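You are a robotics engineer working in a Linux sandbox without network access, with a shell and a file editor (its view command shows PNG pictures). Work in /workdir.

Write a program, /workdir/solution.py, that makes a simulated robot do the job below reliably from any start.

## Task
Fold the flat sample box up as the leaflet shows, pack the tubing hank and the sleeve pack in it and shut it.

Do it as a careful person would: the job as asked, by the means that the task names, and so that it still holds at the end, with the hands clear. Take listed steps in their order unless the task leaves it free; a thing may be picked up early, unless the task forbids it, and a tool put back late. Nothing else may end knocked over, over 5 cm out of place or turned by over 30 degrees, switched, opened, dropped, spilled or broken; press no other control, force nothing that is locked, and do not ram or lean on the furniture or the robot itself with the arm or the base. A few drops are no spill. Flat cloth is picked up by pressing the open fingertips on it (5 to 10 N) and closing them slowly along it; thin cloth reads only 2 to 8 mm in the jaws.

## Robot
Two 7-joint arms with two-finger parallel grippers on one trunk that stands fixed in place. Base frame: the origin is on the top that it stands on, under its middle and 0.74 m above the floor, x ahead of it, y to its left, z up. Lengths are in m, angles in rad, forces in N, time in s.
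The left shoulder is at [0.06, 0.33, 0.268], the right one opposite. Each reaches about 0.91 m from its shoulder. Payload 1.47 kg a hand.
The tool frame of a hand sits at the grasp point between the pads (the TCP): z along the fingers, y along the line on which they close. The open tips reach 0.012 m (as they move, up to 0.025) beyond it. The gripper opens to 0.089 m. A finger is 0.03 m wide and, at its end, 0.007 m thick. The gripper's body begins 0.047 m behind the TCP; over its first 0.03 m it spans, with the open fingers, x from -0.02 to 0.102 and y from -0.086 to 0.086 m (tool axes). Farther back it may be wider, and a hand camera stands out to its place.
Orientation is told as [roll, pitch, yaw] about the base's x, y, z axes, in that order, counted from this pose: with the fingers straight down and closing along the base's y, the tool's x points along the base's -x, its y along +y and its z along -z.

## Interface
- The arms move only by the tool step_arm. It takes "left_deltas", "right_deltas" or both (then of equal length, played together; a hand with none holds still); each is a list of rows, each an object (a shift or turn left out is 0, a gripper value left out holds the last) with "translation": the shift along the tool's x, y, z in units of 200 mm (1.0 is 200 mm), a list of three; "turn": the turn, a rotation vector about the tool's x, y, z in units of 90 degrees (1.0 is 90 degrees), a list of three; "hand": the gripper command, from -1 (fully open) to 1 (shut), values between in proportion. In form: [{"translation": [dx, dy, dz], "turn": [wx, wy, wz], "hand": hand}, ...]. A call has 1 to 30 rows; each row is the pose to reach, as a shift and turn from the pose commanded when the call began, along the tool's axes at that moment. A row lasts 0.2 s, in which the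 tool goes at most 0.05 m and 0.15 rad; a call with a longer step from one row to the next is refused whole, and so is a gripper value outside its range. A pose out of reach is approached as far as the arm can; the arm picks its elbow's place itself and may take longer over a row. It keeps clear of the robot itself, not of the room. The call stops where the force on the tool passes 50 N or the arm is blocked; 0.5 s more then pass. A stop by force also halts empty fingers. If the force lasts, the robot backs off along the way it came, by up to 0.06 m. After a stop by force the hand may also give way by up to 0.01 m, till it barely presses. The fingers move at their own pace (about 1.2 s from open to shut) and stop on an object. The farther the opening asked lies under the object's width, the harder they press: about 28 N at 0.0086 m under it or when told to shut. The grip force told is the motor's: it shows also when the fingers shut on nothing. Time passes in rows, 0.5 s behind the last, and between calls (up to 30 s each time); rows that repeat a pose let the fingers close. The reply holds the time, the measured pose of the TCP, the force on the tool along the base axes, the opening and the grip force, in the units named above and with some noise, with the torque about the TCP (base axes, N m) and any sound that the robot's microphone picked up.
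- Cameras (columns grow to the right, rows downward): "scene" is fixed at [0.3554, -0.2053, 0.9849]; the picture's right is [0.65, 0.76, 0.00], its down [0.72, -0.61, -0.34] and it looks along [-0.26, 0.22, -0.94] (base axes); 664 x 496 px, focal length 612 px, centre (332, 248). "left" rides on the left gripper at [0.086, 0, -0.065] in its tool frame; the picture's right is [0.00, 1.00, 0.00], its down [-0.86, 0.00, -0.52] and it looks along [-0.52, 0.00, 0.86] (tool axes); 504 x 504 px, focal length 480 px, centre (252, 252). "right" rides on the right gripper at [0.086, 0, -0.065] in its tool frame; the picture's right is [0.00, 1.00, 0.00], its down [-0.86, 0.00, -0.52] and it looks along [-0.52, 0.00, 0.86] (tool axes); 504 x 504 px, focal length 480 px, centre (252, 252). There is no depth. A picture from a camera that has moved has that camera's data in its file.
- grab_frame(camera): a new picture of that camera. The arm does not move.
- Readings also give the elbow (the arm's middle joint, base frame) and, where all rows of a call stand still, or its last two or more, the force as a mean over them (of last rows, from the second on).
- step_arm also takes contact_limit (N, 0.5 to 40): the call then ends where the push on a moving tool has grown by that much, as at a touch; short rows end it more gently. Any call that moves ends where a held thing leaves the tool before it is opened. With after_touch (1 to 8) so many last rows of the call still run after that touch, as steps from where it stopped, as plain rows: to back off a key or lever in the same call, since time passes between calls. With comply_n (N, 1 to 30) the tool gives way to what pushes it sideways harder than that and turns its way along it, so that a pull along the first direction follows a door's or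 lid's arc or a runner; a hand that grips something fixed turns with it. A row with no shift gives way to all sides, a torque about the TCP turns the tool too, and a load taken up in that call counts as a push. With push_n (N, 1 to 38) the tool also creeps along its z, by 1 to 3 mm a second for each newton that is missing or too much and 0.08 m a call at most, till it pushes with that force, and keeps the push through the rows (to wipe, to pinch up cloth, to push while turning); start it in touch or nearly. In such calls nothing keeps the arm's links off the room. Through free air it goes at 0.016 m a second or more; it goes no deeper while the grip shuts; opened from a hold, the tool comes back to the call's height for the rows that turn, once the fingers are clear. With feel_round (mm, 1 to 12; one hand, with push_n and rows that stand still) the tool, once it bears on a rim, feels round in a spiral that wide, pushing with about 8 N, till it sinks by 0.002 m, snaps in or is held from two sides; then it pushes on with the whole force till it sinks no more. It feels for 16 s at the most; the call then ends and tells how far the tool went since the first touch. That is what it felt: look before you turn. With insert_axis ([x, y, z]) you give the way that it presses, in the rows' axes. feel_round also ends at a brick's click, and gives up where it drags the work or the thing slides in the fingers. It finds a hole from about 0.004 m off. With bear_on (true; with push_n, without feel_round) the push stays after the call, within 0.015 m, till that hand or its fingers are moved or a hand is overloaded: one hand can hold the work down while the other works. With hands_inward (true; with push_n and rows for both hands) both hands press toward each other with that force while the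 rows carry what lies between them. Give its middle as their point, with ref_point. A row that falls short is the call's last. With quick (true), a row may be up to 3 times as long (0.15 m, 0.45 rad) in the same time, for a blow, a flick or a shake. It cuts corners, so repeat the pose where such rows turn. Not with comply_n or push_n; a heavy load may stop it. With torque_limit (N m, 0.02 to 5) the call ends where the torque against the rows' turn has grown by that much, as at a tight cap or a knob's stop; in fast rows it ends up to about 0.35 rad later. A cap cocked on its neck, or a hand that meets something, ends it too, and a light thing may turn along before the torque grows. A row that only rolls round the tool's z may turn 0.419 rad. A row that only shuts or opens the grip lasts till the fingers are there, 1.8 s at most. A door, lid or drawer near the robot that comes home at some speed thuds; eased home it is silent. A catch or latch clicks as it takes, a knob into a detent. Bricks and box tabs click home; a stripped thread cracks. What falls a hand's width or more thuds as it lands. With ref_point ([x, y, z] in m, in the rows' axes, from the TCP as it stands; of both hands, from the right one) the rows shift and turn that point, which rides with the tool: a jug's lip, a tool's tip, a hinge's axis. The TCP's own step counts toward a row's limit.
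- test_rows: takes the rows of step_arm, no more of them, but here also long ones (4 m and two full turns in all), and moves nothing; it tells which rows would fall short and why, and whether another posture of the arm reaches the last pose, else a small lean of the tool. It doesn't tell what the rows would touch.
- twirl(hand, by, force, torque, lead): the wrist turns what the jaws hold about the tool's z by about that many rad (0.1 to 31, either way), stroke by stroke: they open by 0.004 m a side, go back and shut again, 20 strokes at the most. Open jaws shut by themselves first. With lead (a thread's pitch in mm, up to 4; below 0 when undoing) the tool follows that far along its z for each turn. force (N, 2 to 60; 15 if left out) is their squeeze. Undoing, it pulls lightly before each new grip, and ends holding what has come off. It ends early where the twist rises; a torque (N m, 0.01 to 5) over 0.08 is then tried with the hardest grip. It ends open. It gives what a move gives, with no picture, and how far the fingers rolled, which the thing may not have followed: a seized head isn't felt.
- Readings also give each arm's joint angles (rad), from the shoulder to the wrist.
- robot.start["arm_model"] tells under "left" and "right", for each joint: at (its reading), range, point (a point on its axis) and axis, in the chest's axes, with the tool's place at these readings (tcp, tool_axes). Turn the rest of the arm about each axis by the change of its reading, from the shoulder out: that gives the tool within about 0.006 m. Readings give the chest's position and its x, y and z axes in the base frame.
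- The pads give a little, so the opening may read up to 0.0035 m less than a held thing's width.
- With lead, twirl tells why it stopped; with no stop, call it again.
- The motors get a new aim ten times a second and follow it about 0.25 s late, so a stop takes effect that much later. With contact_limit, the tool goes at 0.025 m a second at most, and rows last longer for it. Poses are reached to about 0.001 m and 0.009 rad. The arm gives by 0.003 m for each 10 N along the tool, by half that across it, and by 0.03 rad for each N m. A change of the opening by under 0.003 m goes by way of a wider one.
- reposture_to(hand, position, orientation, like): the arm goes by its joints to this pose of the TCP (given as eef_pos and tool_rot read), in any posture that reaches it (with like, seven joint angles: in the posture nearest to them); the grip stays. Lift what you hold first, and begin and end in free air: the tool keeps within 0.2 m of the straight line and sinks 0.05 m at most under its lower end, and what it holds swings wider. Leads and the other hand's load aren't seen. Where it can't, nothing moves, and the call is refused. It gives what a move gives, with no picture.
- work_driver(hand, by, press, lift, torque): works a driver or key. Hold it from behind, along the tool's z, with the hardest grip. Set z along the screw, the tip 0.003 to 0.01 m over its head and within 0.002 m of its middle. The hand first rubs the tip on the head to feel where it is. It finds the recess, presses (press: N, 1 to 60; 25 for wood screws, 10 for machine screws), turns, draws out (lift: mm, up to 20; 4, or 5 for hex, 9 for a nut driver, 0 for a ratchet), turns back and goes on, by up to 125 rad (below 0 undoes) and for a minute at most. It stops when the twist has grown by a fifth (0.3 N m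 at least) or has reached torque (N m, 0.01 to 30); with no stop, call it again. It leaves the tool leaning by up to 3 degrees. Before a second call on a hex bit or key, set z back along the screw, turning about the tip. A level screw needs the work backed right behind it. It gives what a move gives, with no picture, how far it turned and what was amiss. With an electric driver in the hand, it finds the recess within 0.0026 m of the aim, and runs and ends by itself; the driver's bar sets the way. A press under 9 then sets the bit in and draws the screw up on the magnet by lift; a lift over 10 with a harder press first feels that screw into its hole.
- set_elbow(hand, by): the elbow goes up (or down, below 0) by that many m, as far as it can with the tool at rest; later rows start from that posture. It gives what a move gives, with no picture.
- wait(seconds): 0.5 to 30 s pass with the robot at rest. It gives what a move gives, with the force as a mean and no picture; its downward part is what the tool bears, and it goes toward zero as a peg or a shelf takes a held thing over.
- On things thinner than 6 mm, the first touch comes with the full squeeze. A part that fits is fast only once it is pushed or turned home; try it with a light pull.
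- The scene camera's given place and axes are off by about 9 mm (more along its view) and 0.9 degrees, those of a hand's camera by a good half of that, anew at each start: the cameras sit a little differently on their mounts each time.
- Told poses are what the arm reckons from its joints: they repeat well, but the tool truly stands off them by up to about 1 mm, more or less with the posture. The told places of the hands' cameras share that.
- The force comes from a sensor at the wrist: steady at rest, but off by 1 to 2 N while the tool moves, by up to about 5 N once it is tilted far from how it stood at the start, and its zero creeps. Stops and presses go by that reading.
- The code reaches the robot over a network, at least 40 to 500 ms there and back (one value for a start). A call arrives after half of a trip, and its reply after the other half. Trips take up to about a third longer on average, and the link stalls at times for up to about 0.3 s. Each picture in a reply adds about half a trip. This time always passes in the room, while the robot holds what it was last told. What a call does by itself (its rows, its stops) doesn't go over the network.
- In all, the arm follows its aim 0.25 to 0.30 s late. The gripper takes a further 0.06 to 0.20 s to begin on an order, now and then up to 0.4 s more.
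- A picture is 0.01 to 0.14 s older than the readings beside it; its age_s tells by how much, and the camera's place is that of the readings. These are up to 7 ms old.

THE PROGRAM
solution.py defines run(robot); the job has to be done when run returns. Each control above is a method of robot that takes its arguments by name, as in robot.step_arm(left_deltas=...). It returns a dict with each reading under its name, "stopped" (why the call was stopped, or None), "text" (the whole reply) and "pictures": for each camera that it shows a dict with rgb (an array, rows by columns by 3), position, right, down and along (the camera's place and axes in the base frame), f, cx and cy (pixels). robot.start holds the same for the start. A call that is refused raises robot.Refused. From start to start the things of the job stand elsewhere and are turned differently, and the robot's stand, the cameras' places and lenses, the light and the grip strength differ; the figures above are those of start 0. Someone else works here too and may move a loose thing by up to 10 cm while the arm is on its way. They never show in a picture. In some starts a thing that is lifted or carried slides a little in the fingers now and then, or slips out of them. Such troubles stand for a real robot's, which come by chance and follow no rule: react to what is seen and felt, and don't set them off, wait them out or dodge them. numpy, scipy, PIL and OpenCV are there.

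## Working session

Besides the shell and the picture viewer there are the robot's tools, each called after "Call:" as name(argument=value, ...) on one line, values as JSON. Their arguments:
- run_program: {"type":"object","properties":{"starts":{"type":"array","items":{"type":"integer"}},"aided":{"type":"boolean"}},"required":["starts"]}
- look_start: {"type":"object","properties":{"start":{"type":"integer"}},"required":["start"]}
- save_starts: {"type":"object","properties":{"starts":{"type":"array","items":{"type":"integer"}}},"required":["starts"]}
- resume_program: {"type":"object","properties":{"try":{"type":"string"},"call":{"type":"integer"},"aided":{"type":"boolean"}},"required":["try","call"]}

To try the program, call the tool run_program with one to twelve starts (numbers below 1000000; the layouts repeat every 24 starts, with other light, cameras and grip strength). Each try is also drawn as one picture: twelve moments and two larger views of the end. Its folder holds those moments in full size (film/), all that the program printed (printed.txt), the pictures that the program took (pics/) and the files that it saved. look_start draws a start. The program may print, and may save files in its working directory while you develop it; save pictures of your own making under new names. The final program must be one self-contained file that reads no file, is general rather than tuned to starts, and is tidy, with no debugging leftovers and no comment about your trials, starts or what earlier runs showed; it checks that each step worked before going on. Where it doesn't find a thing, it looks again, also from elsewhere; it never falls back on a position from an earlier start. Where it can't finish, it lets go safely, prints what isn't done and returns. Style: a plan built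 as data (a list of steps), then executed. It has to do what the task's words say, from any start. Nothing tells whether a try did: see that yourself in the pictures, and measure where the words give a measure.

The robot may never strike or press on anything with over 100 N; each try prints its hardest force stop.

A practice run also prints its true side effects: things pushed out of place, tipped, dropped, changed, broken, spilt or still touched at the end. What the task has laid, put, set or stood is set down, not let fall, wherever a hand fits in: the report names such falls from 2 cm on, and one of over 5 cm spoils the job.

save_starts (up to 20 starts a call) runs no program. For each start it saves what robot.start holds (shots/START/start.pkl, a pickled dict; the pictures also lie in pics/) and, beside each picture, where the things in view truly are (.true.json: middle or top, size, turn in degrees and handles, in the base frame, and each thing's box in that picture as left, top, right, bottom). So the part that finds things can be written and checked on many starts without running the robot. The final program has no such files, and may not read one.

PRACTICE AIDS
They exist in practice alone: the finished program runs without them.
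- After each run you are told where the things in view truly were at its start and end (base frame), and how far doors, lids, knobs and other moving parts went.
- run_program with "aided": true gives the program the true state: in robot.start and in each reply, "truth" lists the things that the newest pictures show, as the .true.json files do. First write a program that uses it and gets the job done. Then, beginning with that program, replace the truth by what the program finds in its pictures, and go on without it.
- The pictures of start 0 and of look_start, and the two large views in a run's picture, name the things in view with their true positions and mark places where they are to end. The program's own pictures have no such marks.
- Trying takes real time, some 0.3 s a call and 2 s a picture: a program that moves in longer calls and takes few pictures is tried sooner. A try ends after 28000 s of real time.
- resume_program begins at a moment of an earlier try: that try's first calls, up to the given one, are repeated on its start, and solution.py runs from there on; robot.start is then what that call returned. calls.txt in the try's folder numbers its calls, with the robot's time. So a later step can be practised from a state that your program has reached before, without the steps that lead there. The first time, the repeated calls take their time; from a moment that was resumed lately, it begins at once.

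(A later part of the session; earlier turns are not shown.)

```bash
cd /workdir && sed -n 260,680p solution.py
```

```text
        facing, camera = azimuth(reach), azimuth(way.axes[:, 0])
        like = [side * facing / 3, -15, side * facing * 2 / 3, 150, 0, 40, side * wrap(facing - camera)]
        self.reply = self.robot.reposture_to(
            hand=hand, position=((way.tip - TIP * way.axes[:, 2]) / 1000).tolist(), like=np.radians(like).tolist(),
            orientation=Rotation.from_matrix(way.axes @ DOWN.T).as_euler('xyz').tolist())
        self.aim[hand] = self.measured(hand)

    def give(self, hand):
        """The matrix by which the fingertips yield to a force, in the arm's present posture."""
        model, tool = self.models[hand], self.aim[hand].axes
        tip = self.measured(hand).tip / 1000 - self.reply['chest position']
        axes, shift, levers = np.eye(3), np.zeros(3), []
        for point, axis, by in zip(model['point'], model['axis'], np.subtract(self.reply[hand + '_joint angles'], model['at'])):
            levers.append(np.cross(axes @ axis, tip - axes @ point - shift))
            bend = Rotation.from_rotvec(np.multiply(axis, by)).as_matrix()
            axes, shift = axes @ bend, shift + axes @ (point - bend @ point)
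        return JOINT_GIVE * np.transpose(levers) @ levers + tool @ TOOL_GIVE @ tool.T

    def press(self, wanted):
        """Shifts the hands, which are in touch or nearly, till each feels its force: {hand: force}."""
        for attempt in range(9):
            paths = {}
            for hand, force in wanted.items():
                miss = self.force(hand) - force
                if np.linalg.norm(miss) > (1.2 + 0.1 * np.linalg.norm(force)) * (1 + attempt // 5):
                    by = self.give(hand) @ miss
                    by *= min(0.9 if attempt < 3 else 0.6, 9 / np.linalg.norm(by))
                    paths[hand] = [self.aim[hand].shifted(by, step=1.5, gap=None, wait=2)]
            if not paths:
                return
            self.go(paths)
        raise Failed('the fingers found nothing firm to bear on')

    def bear(self, hand):
        """Has the robot itself keep up a hand's push, which a stop of the other hand would otherwise end."""
        push = -(self.force(hand) + self.zero[hand]) @ self.aim[hand].axes[:, 2]
        self.go({hand: [replace(self.aim[hand], gap=None, wait=2)]}, push_n=float(np.clip(push, 10, 38)), bear_on=True)
        self.bearing.add(hand)


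# ---------------------------------------------------------------- the box

def mirrored(half):
    return half + [(-x, y) for x, y in reversed(half)]


def blank_panels():
    """name: (parent, a point of the crease, the way the panel runs from it, outline), all as the blank lies flat.

    The box's x runs along the front wall, its y from the front wall to the lid, from the middle of the floor."""
    panels = {
        'floor': (None, None, None, mirrored([(81.5, -64), (81.5, 64)])),
        'front wall': ('floor', (0, -64), (0, -1), mirrored([(83, -64), (83, -103.2)])),
        'wall top': ('front wall', (0, -103.2), (0, -1), mirrored([(79, -103.2), (79, -110.1)])),
        'inner wall': ('wall top', (0, -110.1), (0, -1), mirrored([(79, -110.1), (76, -146.5)])),
        'back wall': ('floor', (0, 64), (0, 1), mirrored([(81.5, 64), (81.5, 103)])),
        'lid': ('back wall', (0, 103), (0, 1), mirrored([(77, 103), (77, 221)])),
        'flap': ('lid', (0, 221), (0, 1), mirrored([(72, 221), (60, 251.5)])),
    }
    for s, side in ((1, 'right'), (-1, 'left')):
        def flip(points):
            return [(s * x, y) for x, y in points]
        panels[side + ' side'] = ('floor', (s * 81.5, 0), (s, 0),
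                                  flip([(81.5, -60.7), (120.5, -60.7), (120.5, 60.7), (81.5, 60.7)]))
        panels[side + ' front ear'] = (side + ' side', (0, -60.7), (0, -1),
                                       flip([(84, -60.7), (119.5, -60.7), (119.5, -90), (108.5, -110), (84, -110)]))
        panels[side + ' back ear'] = (side + ' side', (0, 60.7), (0, 1),
                                      flip([(84, 60.7), (119.5, 60.7), (119.5, 86), (108.5, 105.5), (84, 105.5)]))
        panels[side + ' wing'] = ('lid', (s * 77, 0), (s, 0),
                                  flip([(77, 109), (85, 111), (95, 120), (107, 143), (107, 202), (77, 213)]))
    return panels


PANELS = blank_panels()


def panel_pose(name, angles):
    """The turn and shift that take a panel from the flat blank to its place, given the creases' angles."""
    parent, point, runs, _ = PANELS[name]
    if parent is None:
        return np.eye(3), np.zeros(3)
    axes, shift = panel_pose(parent, angles)
    pivot = np.array([*point, 1.5])
    fold = Rotation.from_rotvec(np.cross([*runs, 0], [0, 0, 1]) * math.radians(angles.get(name, 0))).as_matrix()
    return axes @ fold, shift + axes @ (pivot - fold @ pivot)


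def on_panel(name, angles, points):
    axes, shift = panel_pose(name, angles)
    return np.asarray(points, float) @ axes.T + shift


def prism(outline, foot, top):
    return np.array([(x, y, z) for z in (foot, top) for x, y in outline], float)


def spread(outline, z, spacing=10):
    """Points all over a convex outline, at that height."""
    corners = np.array(outline, float)
    rim = np.concatenate([np.linspace(a, b, int(math.dist(a, b) / spacing) + 1, endpoint=False)
                          for a, b in zip(corners, np.roll(corners, -1, 0))])
    grid = [p for p in itertools.product(*[np.arange(low + spacing, high, spacing) for low, high in zip(rim.min(0), rim.max(0))])
            if cv2.pointPolygonTest(corners.astype(np.float32), p, True) > spacing / 2]
    return np.array([(x, y, z) for x, y in (*rim, *grid)])


PANEL_SOLIDS = [(name, prism(panel[3], 0, 3)) for name, panel in PANELS.items()] + [
    ('inner wall', prism([(s * x, y) for x, y in ((26, -146), (29, -149.3), (61, -149.3), (64, -146))], 0, 3)) for s in (1, -1)]
PANEL_POINTS = {name: spread(panel[3], 1.5) for name, panel in PANELS.items()}


def box_points(angles):
    return np.concatenate([on_panel(name, angles, points) for name, points in PANEL_POINTS.items()])


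# ---------------------------------------------------------------- the things to pack

@dataclass(frozen=True)
class Grip:
    """How a thing is taken, in its own frame: where, with the camera's side toward which azimuth, and its width there."""
    x: float
    y: float
    cam: float
    width: float
    opening: float
    askew: float = 0   # by this much the closing jaws turn it

    def way(self, place, lean, z=0, **options):
        axes = attitude(self.cam + self.askew, lean, self.cam + self.askew)
        return place.way([self.x, self.y, z + 2 + finger_drop(axes)], axes, **options)


@dataclass(frozen=True, eq=False)
class Thing:
    name: str
    solids: list        # the corners of its convex parts
    radius: float
    alike: int          # it looks the same when turned by that much
    grips: list
    awkward_grips: list
    plain_from: float   # under this height its colour can't be relied on

    def points(self):
        corners = np.concatenate(self.solids)
        return spread(cv2.convexHull(np.float32(corners[:, :2]))[:, 0], corners[:, 2].max())

    def turned(self, place):
        return [place.moved(yaw=a) for a in range(0, 360, self.alike)]

    def like(self, place, other):
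        """That place, turned as nearly like the other as makes no difference, or None if they are not close."""
        place = replace(place, yaw=other.yaw) if self.alike < 180 else place
        return next((turned for turned in self.turned(place) if turned.near(other, 12, 9)), None)


HANK_SECTION = ((20, 8.5), (23, 15), (31, 17), (39, 15), (42, 8.5), (39, 2), (23, 2))
HANK = Thing('tubing hank', [np.array([r * heading(a) + z * UP for r, z in HANK_SECTION for a in (start, start + 20)])
                             for start in range(0, 360, 20)], 42, 20,
             [Grip(0, 30.5, cam, 22, 37) for cam in (0, 180)], [], 0)
PACK = Thing('sleeve pack', [prism(mirrored([(35, -20), (35, 20)]), 0, 25)], 40, 180,
             [Grip(0, 0, cam, 40, 64) for cam in (0, 180)] + [Grip(0, 0, cam, 70, 88) for cam in (90, -90)],
             [Grip(x, 0, cam, 40, 80, askew) for cam in (0, 180) for x in (-18, 0, 18) for askew in (-24, 0, 24)], 15)
THINGS = (HANK, PACK)


# ---------------------------------------------------------------- choosing how to reach

TABLE_REACH = 303                    # nothing is pressed or set down farther ahead than this
SIDES_PLACE = Frame(248, 0, 90)      # where the box lies while its sides, its front and its lid are worked on
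FRONT_PLACE = Frame(240, -5, 38)
LID_PLACE = Frame(208, -60, 0)
SPARE_PLACES = [Frame(x, s * y, 90) for x, y in ((255, 305), (275, 297), (170, 285)) for s in (1, -1)]
BLANK_MIDDLE = 45                    # along the box's y
PRESS_POINTS = [(s * x, y, 3) for s in (1, -1) for x, y in (
    (101, -85), (101, -35), (101, 0), (101, 35), (101, 83), (45, -128), (55, -83), (55, 130), (55, 195), (91, 172), (40, 236))]


def finger_reach(axes, direction):
    """How far the shut fingers stand out from their middle in that direction."""
    x, y, _ = np.abs(direction @ axes)
    return max(15.5 * x + 6.5 * y, 8 * x + 12.5 * y)


def finger_drop(axes):
    """How far the lowest corner of the shut fingertips lies under their middle."""
    return 15.5 * abs(axes[2, 0]) + 6.5 * abs(axes[2, 1])


def blank_between(start, goal, share):
    """A place of the box as it turns about the blank's middle on the way to the goal."""
    return start.moved(y=BLANK_MIDDLE).toward(goal.moved(y=BLANK_MIDDLE), share).moved(y=-BLANK_MIDDLE)


def plan_drag(start, goal):
    """The paths of two fingers that press on the flat blank and take it as far toward the goal as they can, and its place then."""
    def path(point, share, count):
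        places = [blank_between(start, goal, t) for t in np.linspace(0, share, count)]
        attitudes = [turn('z', place.yaw - places[count // 2].yaw) @ attitude(0, 8) for place in places]
        return [Way(place.to_base(point) - 15.5 * axes[:, 0], axes) for place, axes in zip(places, attitudes)]

    for share in (1, 0.8, 0.6, 0.45, 0.33, 0.25, 0.18, 0.12):
        paths = {point: path(point, share, 7) for point in PRESS_POINTS}
        room = {(hand, point): min(min(leeway(hand, way), TABLE_REACH - 12 - way.tip[0], 30) for way in paths[point])
                for hand in HANDS for point in PRESS_POINTS}
        pairs = [(min(room['left', a], room['right', b]) + math.dist(a, b) / 5, a, b)
                 for a, b in itertools.permutations(PRESS_POINTS, 2)
                 if min(room['left', a], room['right', b]) > 8 and math.dist(a, b) > 190
                 and all(one.tip[1] - other.tip[1] > 155 for one, other in zip(paths[a], paths[b]))]
        if pairs:
            points = dict(zip(HANDS, max(pairs)[1:]))
            length = max(6 * math.dist(paths[point][0].tip, paths[point][1].tip) for point in points.values())
            return {hand: path(point, share, int(length / 3) + 2) for hand, point in points.items()}, blank_between(start, goal, share)
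    raise Failed('the hands cannot reach the blank')


def work_area(start, angles, goal):
    """The floor plan of what the box sweeps over on its way to the goal and as it is folded, as a polygon."""
    flat, shares = box_points({}), np.linspace(0, 1, 12)
    points = [blank_between(start, goal, t).to_base(box_points(angles)) for t in shares]
    points += [SIDES_PLACE.toward(FRONT_PLACE, t).to_base(flat) for t in shares]
    points += [FRONT_PLACE.toward(LID_PLACE, t).to_base(flat[flat[:, 1] > -65]) for t in shares]
    points.append(LID_PLACE.to_base([(20, 292, 0), (60, 292, 0), (-150, 185, 0), (150, 185, 0)]))   # the fingers at the flaps
    return cv2.convexHull(np.concatenate(points)[:, :2].astype(np.float32))


def in_area(area, thing, place):
    return cv2.pointPolygonTest(area, (place.x, place.y), True) > -thing.radius - 8


def plan_carry(sources, goals, grips, obstacles, shunned):
    """The hand, grip, lean, source, goal and height of the carry that leaves the arm the most leeway, or None."""
    def free(way, gap):
        places, radii = hand_balls(way, gap)
        return (obstacles.query(places)[0] > radii - 2).all()

    def height(source, goal):
        line = np.linspace([source.x, source.y], [goal.x, goal.y], 12)
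        passed = np.linalg.norm(obstacles.data[:, None, :2] - line, axis=2).min(1) < 95
        return obstacles.data[passed, 2].max(initial=-5) + 22

    best, heights = (-math.inf, None), {goal: height(sources[0], goal) for goal in goals}
    for hand, lean, grip, source in itertools.product(HANDS, (0, 10, 20, 28, 34, -15, -30), grips, sources):
        start = grip.way(source, lean)
        cost = abs(lean) / 2 + abs(grip.askew) / 3 + abs(grip.x) / 3 + 20 * (SHOULDER[hand][1] * source.y < 0)
        if 30 - cost <= best[0] or (hand, grip, lean) in shunned:
            continue
        first = min(leeway(hand, start, grip.opening), leeway(hand, start.shifted(70 * UP), grip.opening), 30)
        if first <= 0 or first - cost <= best[0] or not free(start, grip.opening):
            continue
        for goal, clear in heights.items():
            end = replace(grip, askew=0).way(goal, lean)
            arc = round_shoulder(hand, start.shifted(clear * UP), end.shifted(clear * UP))
            least = min(first, *[leeway(hand, way, grip.width) for way in (*arc, end)])
            if least > 0 and least - cost > best[0] and free(end.shifted(3 * UP), grip.width + 9):
                best = (least - cost, (hand, grip, lean, source, goal, clear))
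    return best[1]


def viewpoint(x, y, az, distance=420):
    """The pose from which a hand's camera looks down at that spot from azimuth az."""
    axes = attitude(az, 2, az)
    eye = np.array([x, y, 0]) + distance * (sin(33) * heading(az) + cos(33) * UP)
    return Way(eye - axes @ [86, 0, -65 - TIP], axes)


def both_ways(x, y, az):
    return {'left': viewpoint(x, y, az), 'right': viewpoint(x, -y, -az)}


AT_BOX = both_ways(215, 0, 65)
ASIDE = both_ways(175, 250, 10)
FARTHER_OUT = both_ways(230, 330, -10)
ACROSS = [{hand: way} for az in (-45, 10) for hand, way in both_ways(215, 0, az).items()]


# ---------------------------------------------------------------- seeing

TINTS = {   # of the logarithms of red, green and blue as against the table's: about 1 on that kind of thing
    'card': lambda red, green, blue: (red - blue - 0.2 * np.maximum(blue, -0.45)) / 0.33,
    HANK: lambda red, green, blue: (green - red / 2 - blue / 2) / 0.45,
    PACK: lambda red, green, blue: (0.2 * red - 1.4 * green + 1.2 * blue) / 0.7}
CELL, PLAN_CORNER, PLAN_SIZE = 3, np.array([-240, -576]), (288, 384)   # the table from above: mm a cell, origin, cells


def paint(size, polygons):
    mask = np.zeros(size[::-1], np.uint8)
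    for corners in polygons:
        cv2.fillConvexPoly(mask, cv2.convexHull(np.int32(np.clip(corners, -9999, 9999) * 8)), 1, shift=3)
    return mask


def sample(image, pixels):
    pixels = np.float32(pixels).reshape(len(pixels), -1, 2)
    return cv2.remap(image, pixels, None, cv2.INTER_LINEAR)


def filled(kind, cells):
    """Closes the gaps that glare, print, ties and a hole leave in a thing."""
    return cells if kind == 'card' else cv2.morphologyEx(cells, cv2.MORPH_CLOSE, cv2.getStructuringElement(cv2.MORPH_ELLIPSE, (19, 19)))


def border(mask):
    return cv2.dilate(np.uint8(mask), np.ones((5, 5))) - mask


def ring(x, y, radius, foot, top):
    return prism([(x + radius * cos(a), y + radius * sin(a)) for a in range(0, 360, 30)], foot, top)


def bare(colours):
    """The table's colour among these, of which many may be the card's and some the things'."""
    for thing in THINGS:
        colours = colours[TINTS[thing](*(colours - np.median(colours, 0)).T) < 0.5]
    tint = TINTS['card'](*(colours - np.median(colours, 0)).T)
    return np.median(colours[np.abs(tint - np.percentile(tint, 25)) < 0.35], 0)


class View:
    """A picture from a hand's camera. The mount tells how that sits off its told place, in mm and mrad."""

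    def __init__(self, hand, picture, mount, balls):
        self.hand, self.mount = hand, mount
        self.told = 1000 * np.array(picture['position']), np.array([picture[key] for key in ('right', 'down', 'along')]).T
        self.focal, self.centre = picture['f'], np.array([picture['cx'], picture['cy']]) - 0.5
        self.logs = np.log(cv2.GaussianBlur(np.float32(picture['rgb']), (0, 0), 0.7) + 8)
        self.size = self.logs.shape[1::-1]
        self.table = None
        hidden = paint(self.size, [self.project(ring(x, y, radius + 4, foot, min(top, self.told[0][2] - 60)))
                                   for x, y, radius, foot, top in COLUMNS])
        for place, radius in zip(*balls):
            depth = (place - self.told[0]) @ self.told[1][:, 2]
            if depth > radius + 20:
                cv2.circle(hidden, self.project(place).astype(int).tolist(), int(self.focal * (radius + 2) / depth), 1, -1)
        self.free = np.float32(1 - hidden)

    def camera(self, mount=None):
        (eye, axes), mount = self.told, self.mount if mount is None else mount
        return eye + axes @ mount[:3], axes @ cv2.Rodrigues(mount[3:] / 1000)[0]

    def project(self, points, mount=None):
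        eye, axes = self.camera(mount)
        local = (points - eye) @ axes
        return self.focal * local[..., :2] / np.maximum(local[..., 2:], 5) + self.centre

    def colours(self, region):
        return self.logs[paint(self.size, [self.project(region)]) * self.free > 0]

    def tint(self, kind):
        return np.float32(TINTS[kind](*cv2.split(self.logs - self.table)))

    def from_above(self, kind):
        """For each cell of the table: 1 where the camera sees that kind of thing before it, -1 where not, 0 where it can't tell."""
        cells = np.dstack(np.meshgrid(*map(np.arange, PLAN_SIZE))) * CELL + PLAN_CORNER
        tint = self.tint(kind)
        vote = np.clip(4 * tint - 2, -1, 1) * self.free * (kind != 'card' or tint < 3)
        return filled(kind, sample(np.float32(vote), self.project(np.dstack([cells, 0 * cells[..., 0]]))))

    def shadow(self, kind, solids):
        """The cells of the table that these solids cover from the camera."""
        eye = self.camera()[0]
        cast = [eye[:2] + (corners - eye)[:, :2] * eye[2] / np.maximum(eye[2] - corners[:, 2:], 20) for corners in solids]
        return filled(kind, paint(PLAN_SIZE, [(corners - PLAN_CORNER) / CELL for corners in cast]))

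    def silhouette(self, kind, solids):
        """Points along the solids' outline, as weights of their corners, and the outward directions there."""
        corners = self.project(np.concatenate(solids))
        weights, normals, first = [], [], 0
        for solid in solids:
            hull = first + cv2.convexHull(np.float32(corners[first:first + len(solid)]), returnPoints=False)[:, 0]
            first += len(solid)
            for a, b in zip(hull, np.roll(hull, -1)):
                along = corners[b] - corners[a]
                count = min(round(np.hypot(*along) / 6), 60)
                for k in range(count):
                    weights.append(np.zeros(len(corners)))
                    weights[-1][[a, b]] = count - k - 0.5, k + 0.5
                    normals.append(along[::-1] * (1, -1) / np.hypot(*along))
        weights = np.reshape(weights, (-1, len(corners)))
        weights, normals = weights / weights.sum(1, keepdims=True), np.reshape(normals, (-1, 2))
        if not len(weights):
            return weights, normals
        points = weights @ np.concatenate(solids)
        across = self.project(points)[:, None] + normals[:, None] * np.array([-5, 2.5, 5, 8])[:, None]
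        covered = np.float32(paint(self.size, [self.project(solid) for solid in solids]))
        outer = (sample(covered, across[:, 1:]).max(1) < 0.5) & (sample(self.free, across).min(1) > 0.99)
        outer &= kind == 'card' or points[:, 2] > kind.plain_from
        return weights[outer], normals[outer]

    def edges(self, kind, pixels, normals, reach):
        """How far along each normal that kind of thing's colour ends, or nan."""
        steps = np.arange(-reach - 3, reach + 3.1, 0.5)
        across = pixels[:, None] + normals[:, None] * steps[:, None]
        tint = np.clip(sample(self.tint(kind), across), -0.5, 2)
        free = sample(self.free, across) > 0.99
        is_edge = (tint[:, :-12] > 0.55) & (tint[:, 12:] < np.maximum(0.7, tint[:, :-12] - 0.8)) & free[:, :-12] & free[:, 12:]
        fall = (tint[:, 4:-8] - tint[:, 8:-4]) * is_edge
        best = (fall / (1 + (steps[6:-6] / reach) ** 2)).argmax(1)
        return np.where(fall[np.arange(len(fall)), best] > 0.25, steps[6 + best], np.nan)


def solids_at(kind, place, angles):
    parts = [on_panel(name, angles, corners) for name, corners in PANEL_SOLIDS] if kind == 'card' else kind.solids
    return [place.to_base(corners) for corners in parts]


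def search(views, kind, guess, angles, turns, reach=500):
    """The place at which the model covers most of its colour and least else."""
    spectra = [np.fft.rfft2(view.from_above(kind)) for view in views]
    shifts = [CELL * np.fft.fftfreq(count, 1 / count) for count in PLAN_SIZE]
    xs, ys = np.meshgrid(guess.x + shifts[0], guess.y + shifts[1])
    away = np.hypot(xs - guess.x, ys - guess.y)
    cost = away / 30 + 1e6 * ((away > reach) | (np.abs(xs - 200) > 270) | (np.abs(ys) > 450))
    best = []
    for yaw in turns:
        solids = solids_at(kind, guess.moved(yaw=yaw), angles)
        shapes = [np.float32(shadow) - border(shadow) for shadow in (view.shadow(kind, solids) for view in views)]
        scores = np.fft.irfft2(sum(spectrum * np.fft.rfft2(shape).conj() for shape, spectrum in zip(shapes, spectra))) - cost
        cell = scores.argmax()
        best.append((scores.flat[cell] - abs(yaw) / 30, xs.flat[cell], ys.flat[cell], wrap(guess.yaw + yaw)))
    return Frame(*max(best)[1:])
```

```bash
cd /workdir && sed -n 680,1030p solution.py
```

```text
def refine(views, kind, place, angles, creases=(), mounts=None, reaches=(14, 8, 5, 3, 3)):
    """Fits the place, these creases and these mounts to the outlines. Also tells what share of the outlines then fits."""
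    hands = list(mounts or ())
    prior = np.array([place.x, place.y, place.yaw, 0, *[angles[name] for name in creases], *np.zeros(6 * len(hands))], float)
    doubt = np.array([30, 30, 10, 0.5, *[6] * len(creases), *[3, 3, 3, 6, 6, 6] * len(hands)])
    values = prior.copy()

    def solids(values):
        return solids_at(kind, Frame(*values[:3]), {**angles, **dict(zip(creases, values[4:]))})

    def pixels(values, marks):
        corners, mounted = np.concatenate(solids(values)), dict(zip(hands, values[4 + len(creases):].reshape(-1, 6)))
        return [view.project(weights @ corners, mounted.get(view.hand)) + values[3] * normals for view, weights, normals in marks]

    share = 0
    for reach in reaches:
        marks = [mark for view in views if len((mark := (view, *view.silhouette(kind, solids(values))))[1])]
        if sum(len(mark[1]) for mark in marks) < 12:
            break
        now = pixels(values, marks)
        miss = np.concatenate([view.edges(kind, at, normals, reach) for (view, _, normals), at in zip(marks, now)])
        normals, now, share = np.concatenate([mark[2] for mark in marks]), np.concatenate(now), np.mean(np.abs(miss) <= 2)
        slopes = np.transpose([((np.concatenate(pixels(values + step, marks)) - now) * normals).sum(1) * 10
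                               for step in np.eye(len(values)) / 10])[~np.isnan(miss)]
        miss, change = miss[~np.isnan(miss)], np.zeros(len(values))
        for scale in np.geomspace(reach, max(1, reach / 4), 5):
            weighted = slopes.T / 4 / (1 + ((miss - slopes @ change) / scale) ** 2) ** 2
            change = np.linalg.solve(weighted @ slopes + np.diag(doubt ** -2), weighted @ miss + (prior - values) / doubt ** 2)
        values += change
        for hand, mount in zip(hands, values[4 + len(creases):].reshape(-1, 6)):
            mounts[hand][:] = mount
    return Frame(*values[:3]), {**angles, **dict(zip(creases, values[4:]))}, share


def bend_to_fit(views, place, angles, loose):
    """Tries other angles for the loose creases, in pairs and one by one, keeps those that explain the pictures clearly better
    and refines the fit. Gives its score, place, angles and share."""
    votes = [view.from_above('card') for view in views]

    def cover(place, tried):
        solids = solids_at('card', place, tried)
        return sum((vote * view.shadow('card', solids)).sum() for view, vote in zip(views, votes))

    def cost(tried):
        return sum(30 + abs(tried[name] - angle) / 2 for name, angle in angles.items() if tried[name] != angle)

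    choices = [[dict(zip(pair, both)) for both in itertools.product(range(0, 91, 15), repeat=2)]
               for pair in (('back wall', 'lid'), ('front wall', 'wall top')) if pair[0] in loose]
    choices += [[{name: a} for a in (angles[name], *range(-40 * ('ear' in name), 101, 10))] for name in loose]
    best = angles
    for _ in range(2):
        before = best
        for changes in choices:
            best = max([best, *[{**best, **change} for change in changes]], key=lambda tried: cover(place, tried) - cost(tried))
        if best == before:
            break
    place, bent, share = refine(views, 'card', place, best, loose, reaches=(8, 5, 3, 3))
    return cover(place, bent) - cost(best), place, bent, share


class Eyes:
    """Finds the box and the things by fitting their outlines to the pictures of the hands' cameras."""

    def __init__(self, robot, arms):
        self.robot, self.arms = robot, arms
        self.mounts = {hand: np.zeros(6) for hand in HANDS}
        self.table = {}

    def view(self, hand):
        picture = self.robot.grab_frame(camera=hand)['pictures'][hand]
        balls = [hand_balls(self.arms.measured(each), self.arms.gap(each)) for each in HANDS]
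        view = View(hand, picture, self.mounts[hand], [np.concatenate(part) for part in zip(*balls)])
        if hand not in self.table:   # a camera's first picture is of the table before its shoulder
            side = np.sign(SHOULDER[hand][1])
            self.table[hand] = bare(view.colours(prism(list(itertools.product((130, 295), (side * 170, side * 410))), 0, 0)))
        view.table = self.table[hand]
        return view

    def calibrate(self, views):
        """The flat blank's place, or None. Views from all round it also tell how the cameras sit on the hands."""
        for mount in self.mounts.values():
            mount[:] = 0
        place = search(views, 'card', Frame(200, 0, 0), {}, range(-180, 180, 5))
        place, _, share = refine(views, 'card', place, {}, mounts=self.mounts, reaches=(20, 14, 8, 5, 3, 3, 3))
        return place if share > 0.7 else None

    def follow(self, views, box, angles, expect, loose):
        """The box's place and angles, or None. It was last seen as box and angles tell, and should since have changed by expect."""
        fits = []
        for rank, guess in enumerate([{**angles, **expect}] + [angles] * bool(expect)):
            place, _, share = refine(views, 'card', box, guess)
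            for place in [place] if share > 0.8 else [box, refine(views, 'card', search(views, 'card', box, guess, range(-60, 61, 4)), guess)[0]]:
                score, *fit = bend_to_fit(views, place, guess, loose)
                fits.append((score - 40 * rank, *fit))
            if share > 0.93 and all(abs(fits[-1][2][name] - angle) < 10 for name, angle in guess.items()):
                break
        _, place, angles, share = max(fits, key=lambda fit: fit[0])
        return (place, angles) if share > 0.6 else None

    def confirms(self, view, box, angles):
        """Whether the box's outline, as far as it is in the picture, is where it should be."""
        place, _, share = refine([view], 'card', box, angles)
        return len(view.silhouette('card', solids_at('card', box, angles))[1]) < 25 or (share > 0.35 and place.near(box, 7, 3))

    def find(self, views, thing, last=None):
        """The thing's place, or None unless a picture shows its colour over most of its shape and hardly any around it."""
        def shows(view):
            vote, inside = view.from_above(thing), view.shadow(thing, solids_at(thing, place, {})) > 0
            around = border(border(inside) | inside) > 0
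            return vote[inside].mean() > 0.4 and (vote[around] > 0).mean() < 0.1

        place = Frame(last.x, last.y, 0) if last else Frame(200, 0, 0)
        for reach in (140 if last else 500, 40):
            place = search(views, thing, place, {}, range(0, 180, 10) if thing.alike == 180 else [0], reach)
        views = [view for view in views if shows(view)]
        return refine(views, thing, place, {})[0] if views else None

    def top_line(self, hand, thing):
        """For each column of the hand's picture, the row in which a held thing begins."""
        coloured = cv2.erode(np.uint8(self.view(hand).tint(thing) > 0.5), np.ones((5, 5)))[150:]
        return np.where(coloured.any(0), coloured.argmax(0), 999)

    def shift_of(self, hand, thing, line):
        """By how many pixels a held thing has moved since it showed that top line."""
        shifts = np.abs(self.top_line(hand, thing) - line)[line < 999]
        return np.percentile(shifts, 90) if len(shifts) else 0


# ---------------------------------------------------------------- the job

@dataclass(frozen=True)
class Hold:
    """Shut fingers that hold the box down at a point of it, pushing a little toward azimuth brace."""
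    hand: str
    x: float
    y: float
    axes: np.ndarray
    brace: float
    z: float = 3

    def tip(self, above=0):
        return [self.x, self.y, self.z + finger_drop(self.axes) + above]


@dataclass(frozen=True)
class Crease:
    """A crease at distance hinge toward azimuth az, its panel's length, and where along it and how turned the fingers work."""
    panel: str
    hand: str
    az: float
    hinge: float
    length: float
    along: float
    twist: float
    knee: float = 0   # how far on a second crease lies, which gives way once the first stands upright
    dwell: int = 4    # rows for which it is held folded over, to set it


@dataclass(frozen=True)
class Step:
    """What to do and where the box must lie for it. The creases' angles and the height of the lid's rim show that it worked."""
    name: str
    act: object
    args: tuple = ()
    place: Frame = None
    angles: dict = field(default_factory=dict)
    lid_under: float = math.inf
    locks: tuple = ()


HANDLES = {'front wall': ('right', -10, -60.5, 0), 'left side': ('right', -81.5, 0, -90), 'right side': ('left', 81.5, 0, -90)}
# Shutting: back wall, lid, the rear fingertip's distance from the lid's crease, the tool's lean, the gap, mm per row, rows to wait
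SWEEP = [*[(back, 0, 92, 0, 76, 12, 0) for back in range(17, 89, 6)], *[(89, lid, 95, 0, 76, 10, 0) for lid in range(2, 36, 6)]]
CATCH = [*[(89, lid, 95, 0, 76, 5, 0) for lid in (40, 45, 50, 55)],
         (90, 60, 85, -6, 76, 5, 0), (90, 68, 70, -10, 76, 5, 3), (90, 69, 55, -6, 76, 3, 4), (90, 69, 43, -3, 76, 3, 4),
         (90, 70, 49.5, -6, 68, 3, 3), (90, 70, 57, -9, 60, 3, 3)]
TUCK = [(90, 70, 65, -12, 52, 3, 4), (90, 77, 62.5, -10, 52, 2, 2), (90, 82, 63, -5, 52, 2, 3)]
PRESS = [(90, 87, 65.5, 1, 52, 2, 0), (90, 90, 66, 4, 52, 2, 3), (90, 89, 95, 3, 52, 5, 0), (90, 90, 95, 3, 52, 1.5, 3),
         (90, 80, 95, 3, 52, 5, 0)]


class Job:
    def __init__(self, robot):
        self.robot = robot
        self.arms = Arms(robot)
        self.eyes = Eyes(robot, self.arms)
        self.box = None
        self.angles = {name: 0 for name in PANELS if name != 'floor'}
        self.loose = list(self.angles)   # the creases that can still move
        self.things = {}
        self.packed = set()
        self.shunned = set()
        self.doubted = None
        self.failures = 0

    # ---- carrying out a step

    def carry_out(self, step):
        for self.failures in range(6):
            if step.place:
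                self.prepare(step)
            if self.attempt(step.act, *step.args, expect=step.angles) and self.shows(step):
                self.doubted = None
                self.loose = [name for name in self.loose if name not in step.locks]
                return
        raise Failed('six attempts did not do it')

    def attempt(self, act, *args, expect=None):
        """Does one thing, withdraws the hands and looks. Tells whether nothing went amiss."""
        worked = True
        try:
            act(self, *args)
        except (Failed, self.robot.Refused) as why:
            print(f'{act.__name__}: {why}')
            worked = False
        self.withdraw()
        if self.box:
            self.look(expect or {})
        return worked

    def shows(self, step):
        rim = on_panel('lid', self.angles, [0, 221, 0])[2]
        return rim < step.lid_under and all(abs(self.angles[name] - angle) < 14 for name, angle in step.angles.items())

    def prepare(self, step):
        """Gets loose things out of the way and the box to its place."""
        for _ in range(14):
            area = work_area(self.box, self.angles, step.place)
            in_the_way = [thing for thing, place in self.things.items()
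                          if thing not in self.packed and thing not in step.args and in_area(area, thing, place)]
            if in_the_way:
                self.attempt(Job.put_aside, in_the_way[0])
            elif not self.box.near(step.place, 8, 4):
                self.attempt(Job.move_box, step.place)
            else:
                return
        raise Failed('the box could not be brought to where the hands can work on it')

    # ---- moving about and looking

    def go(self, hand, *ways, **options):
        return self.arms.go({hand: list(ways)}, **options)

    def at(self, tip, axes, **options):
        return self.box.way(tip, axes, **options)

    def cruise(self, way):
        """That pose, high enough over the box to swing about."""
        z = max(140, box_points(self.angles)[:, 2].max() + 75, way.tip[2])
        return replace(way, tip=np.array([*way.tip[:2], z]), step=40, wait=0)

    def set_gaps(self, gaps):
        changes = {hand: [replace(self.arms.aim[hand], gap=gap, wait=0)] for hand, gap in gaps.items() if gap != self.arms.order[hand]}
        if changes:
            self.arms.go(changes)

    def travel(self, ways):
        """Swings the hands to these poses, each as soon as the other is out of its way. A hand with none waits aside."""
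        waiting = {hand: ways.get(hand, ASIDE[hand]) for hand in HANDS}
        for attempt in range(4):
            for hand in sorted(waiting, key=lambda hand: -apart(waiting[hand], self.arms.aim[OTHER[hand]])):
                aim, way = self.arms.aim[hand], waiting[hand]
                try:
                    if np.linalg.norm(aim.tip - way.tip) > 5 or np.abs(aim.axes - way.axes).max() > 0.05:
                        self.arms.swing(hand, way)
                    del waiting[hand]
                except self.robot.Refused as why:
                    if attempt:
                        self.go(hand, Way(aim.tip + [35, 0, 30] + SHOULDER[hand] * [0, 0.05, 0], attitude(azimuth(aim.axes[:, 0]))))
            if not waiting:
                return
        raise Failed('the arms found no way there')

    def approach(self, ways):
        """Brings the hands over their places of work and makes sure that the box still lies as it was seen."""
        self.set_gaps({hand: way.gap for hand, way in ways.items()})
        self.travel({hand: self.cruise(way) for hand, way in ways.items()})
        self.confirm(next(iter(ways)))

    def confirm(self, hand):
        """A glance raises the alarm, unless a full look has just shown the same alarm to be false."""
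        cleared = self.doubted and self.doubted.near(self.box, 3, 1.5)
        if not cleared and not self.eyes.confirms(self.eyes.view(hand), self.box, self.angles):
            self.doubted = self.box
            raise Failed('the box is no longer where it was seen')

    def lower(self, paths):
        if not self.arms.go(paths, contact_limit=10):
            raise Failed('the fingers came down on something')

    def withdraw(self):
        """Lets go, takes the strain off fingers that press without dragging the card, and lifts the hands."""
        arms = self.arms
        self.set_gaps({hand: min(arms.gap(hand) + 14, FULL_GAP) for hand in HANDS if arms.holds(hand)})
        for aside in (0, 50, 50):
            eased = {hand: Way(arms.measured(hand).tip + UP, arms.aim[hand].axes, step=4) for hand in HANDS}
            high = {hand: self.cruise(way).shifted([0, math.copysign(aside, SHOULDER[hand][1]), 0]) for hand, way in eased.items()}
            paths = {hand: [way, way.shifted(20 * UP, step=15), high[hand].shifted(
                         max(0, 35 - apart(*high.values())) * heading(azimuth(way.tip - eased[OTHER[hand]].tip)))]
                     for hand, way in eased.items() if aside or way.tip[2] < high[hand].tip[2] - 5}
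            with contextlib.suppress(Failed):
                if not paths or arms.go(paths):
                    return
        raise Failed('the hands could not be lifted off the work')

    def views(self, ways):
        self.travel(ways)
        self.set_gaps(dict.fromkeys(ways, FULL_GAP))
        return [self.eyes.view(hand) for hand in ways]

    def note_things(self, views):
        for thing in THINGS:
            place = self.eyes.find(views, thing, self.things.get(thing))
            if place:
                self.things[thing] = place

    def survey(self):
        """Finds the blank and the things, and learns from views all round how the cameras sit on the hands."""
        views = self.views(ASIDE)
        for ways in (*ACROSS, AT_BOX):
            views += self.views(ways)
        self.box = self.eyes.calibrate(views)
        if not self.box:
            raise Failed('the blank is nowhere to be seen')
        self.note_things(views)
        for thing in set(THINGS) - set(self.things):
            self.seek(thing)

    def look(self, expect):
        views = []
        for ways in (AT_BOX, *ACROSS, ASIDE):
            views += self.views(ways)
            seen = self.eyes.follow(views, self.box, self.angles, expect, self.loose)
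            if seen:
                self.box, self.angles = seen
                self.note_things(views)
                return
        raise Failed('the box is nowhere to be seen')

    def seek(self, thing):
        """Looks for a thing near where it was last seen, from one place after another, and at last for it anywhere."""
        last, views, place = self.things.get(thing), [], None
        side = 'right' if last and last.y < 0 else 'left'
        for ways in ({side: ASIDE[side]}, AT_BOX, ASIDE, FARTHER_OUT, *ACROSS):
            if not place:
                views += self.views(ways)
                place = last and self.eyes.find(views[-len(ways):], thing, last)
        place = place or self.eyes.find(views, thing)
        if not place:
```

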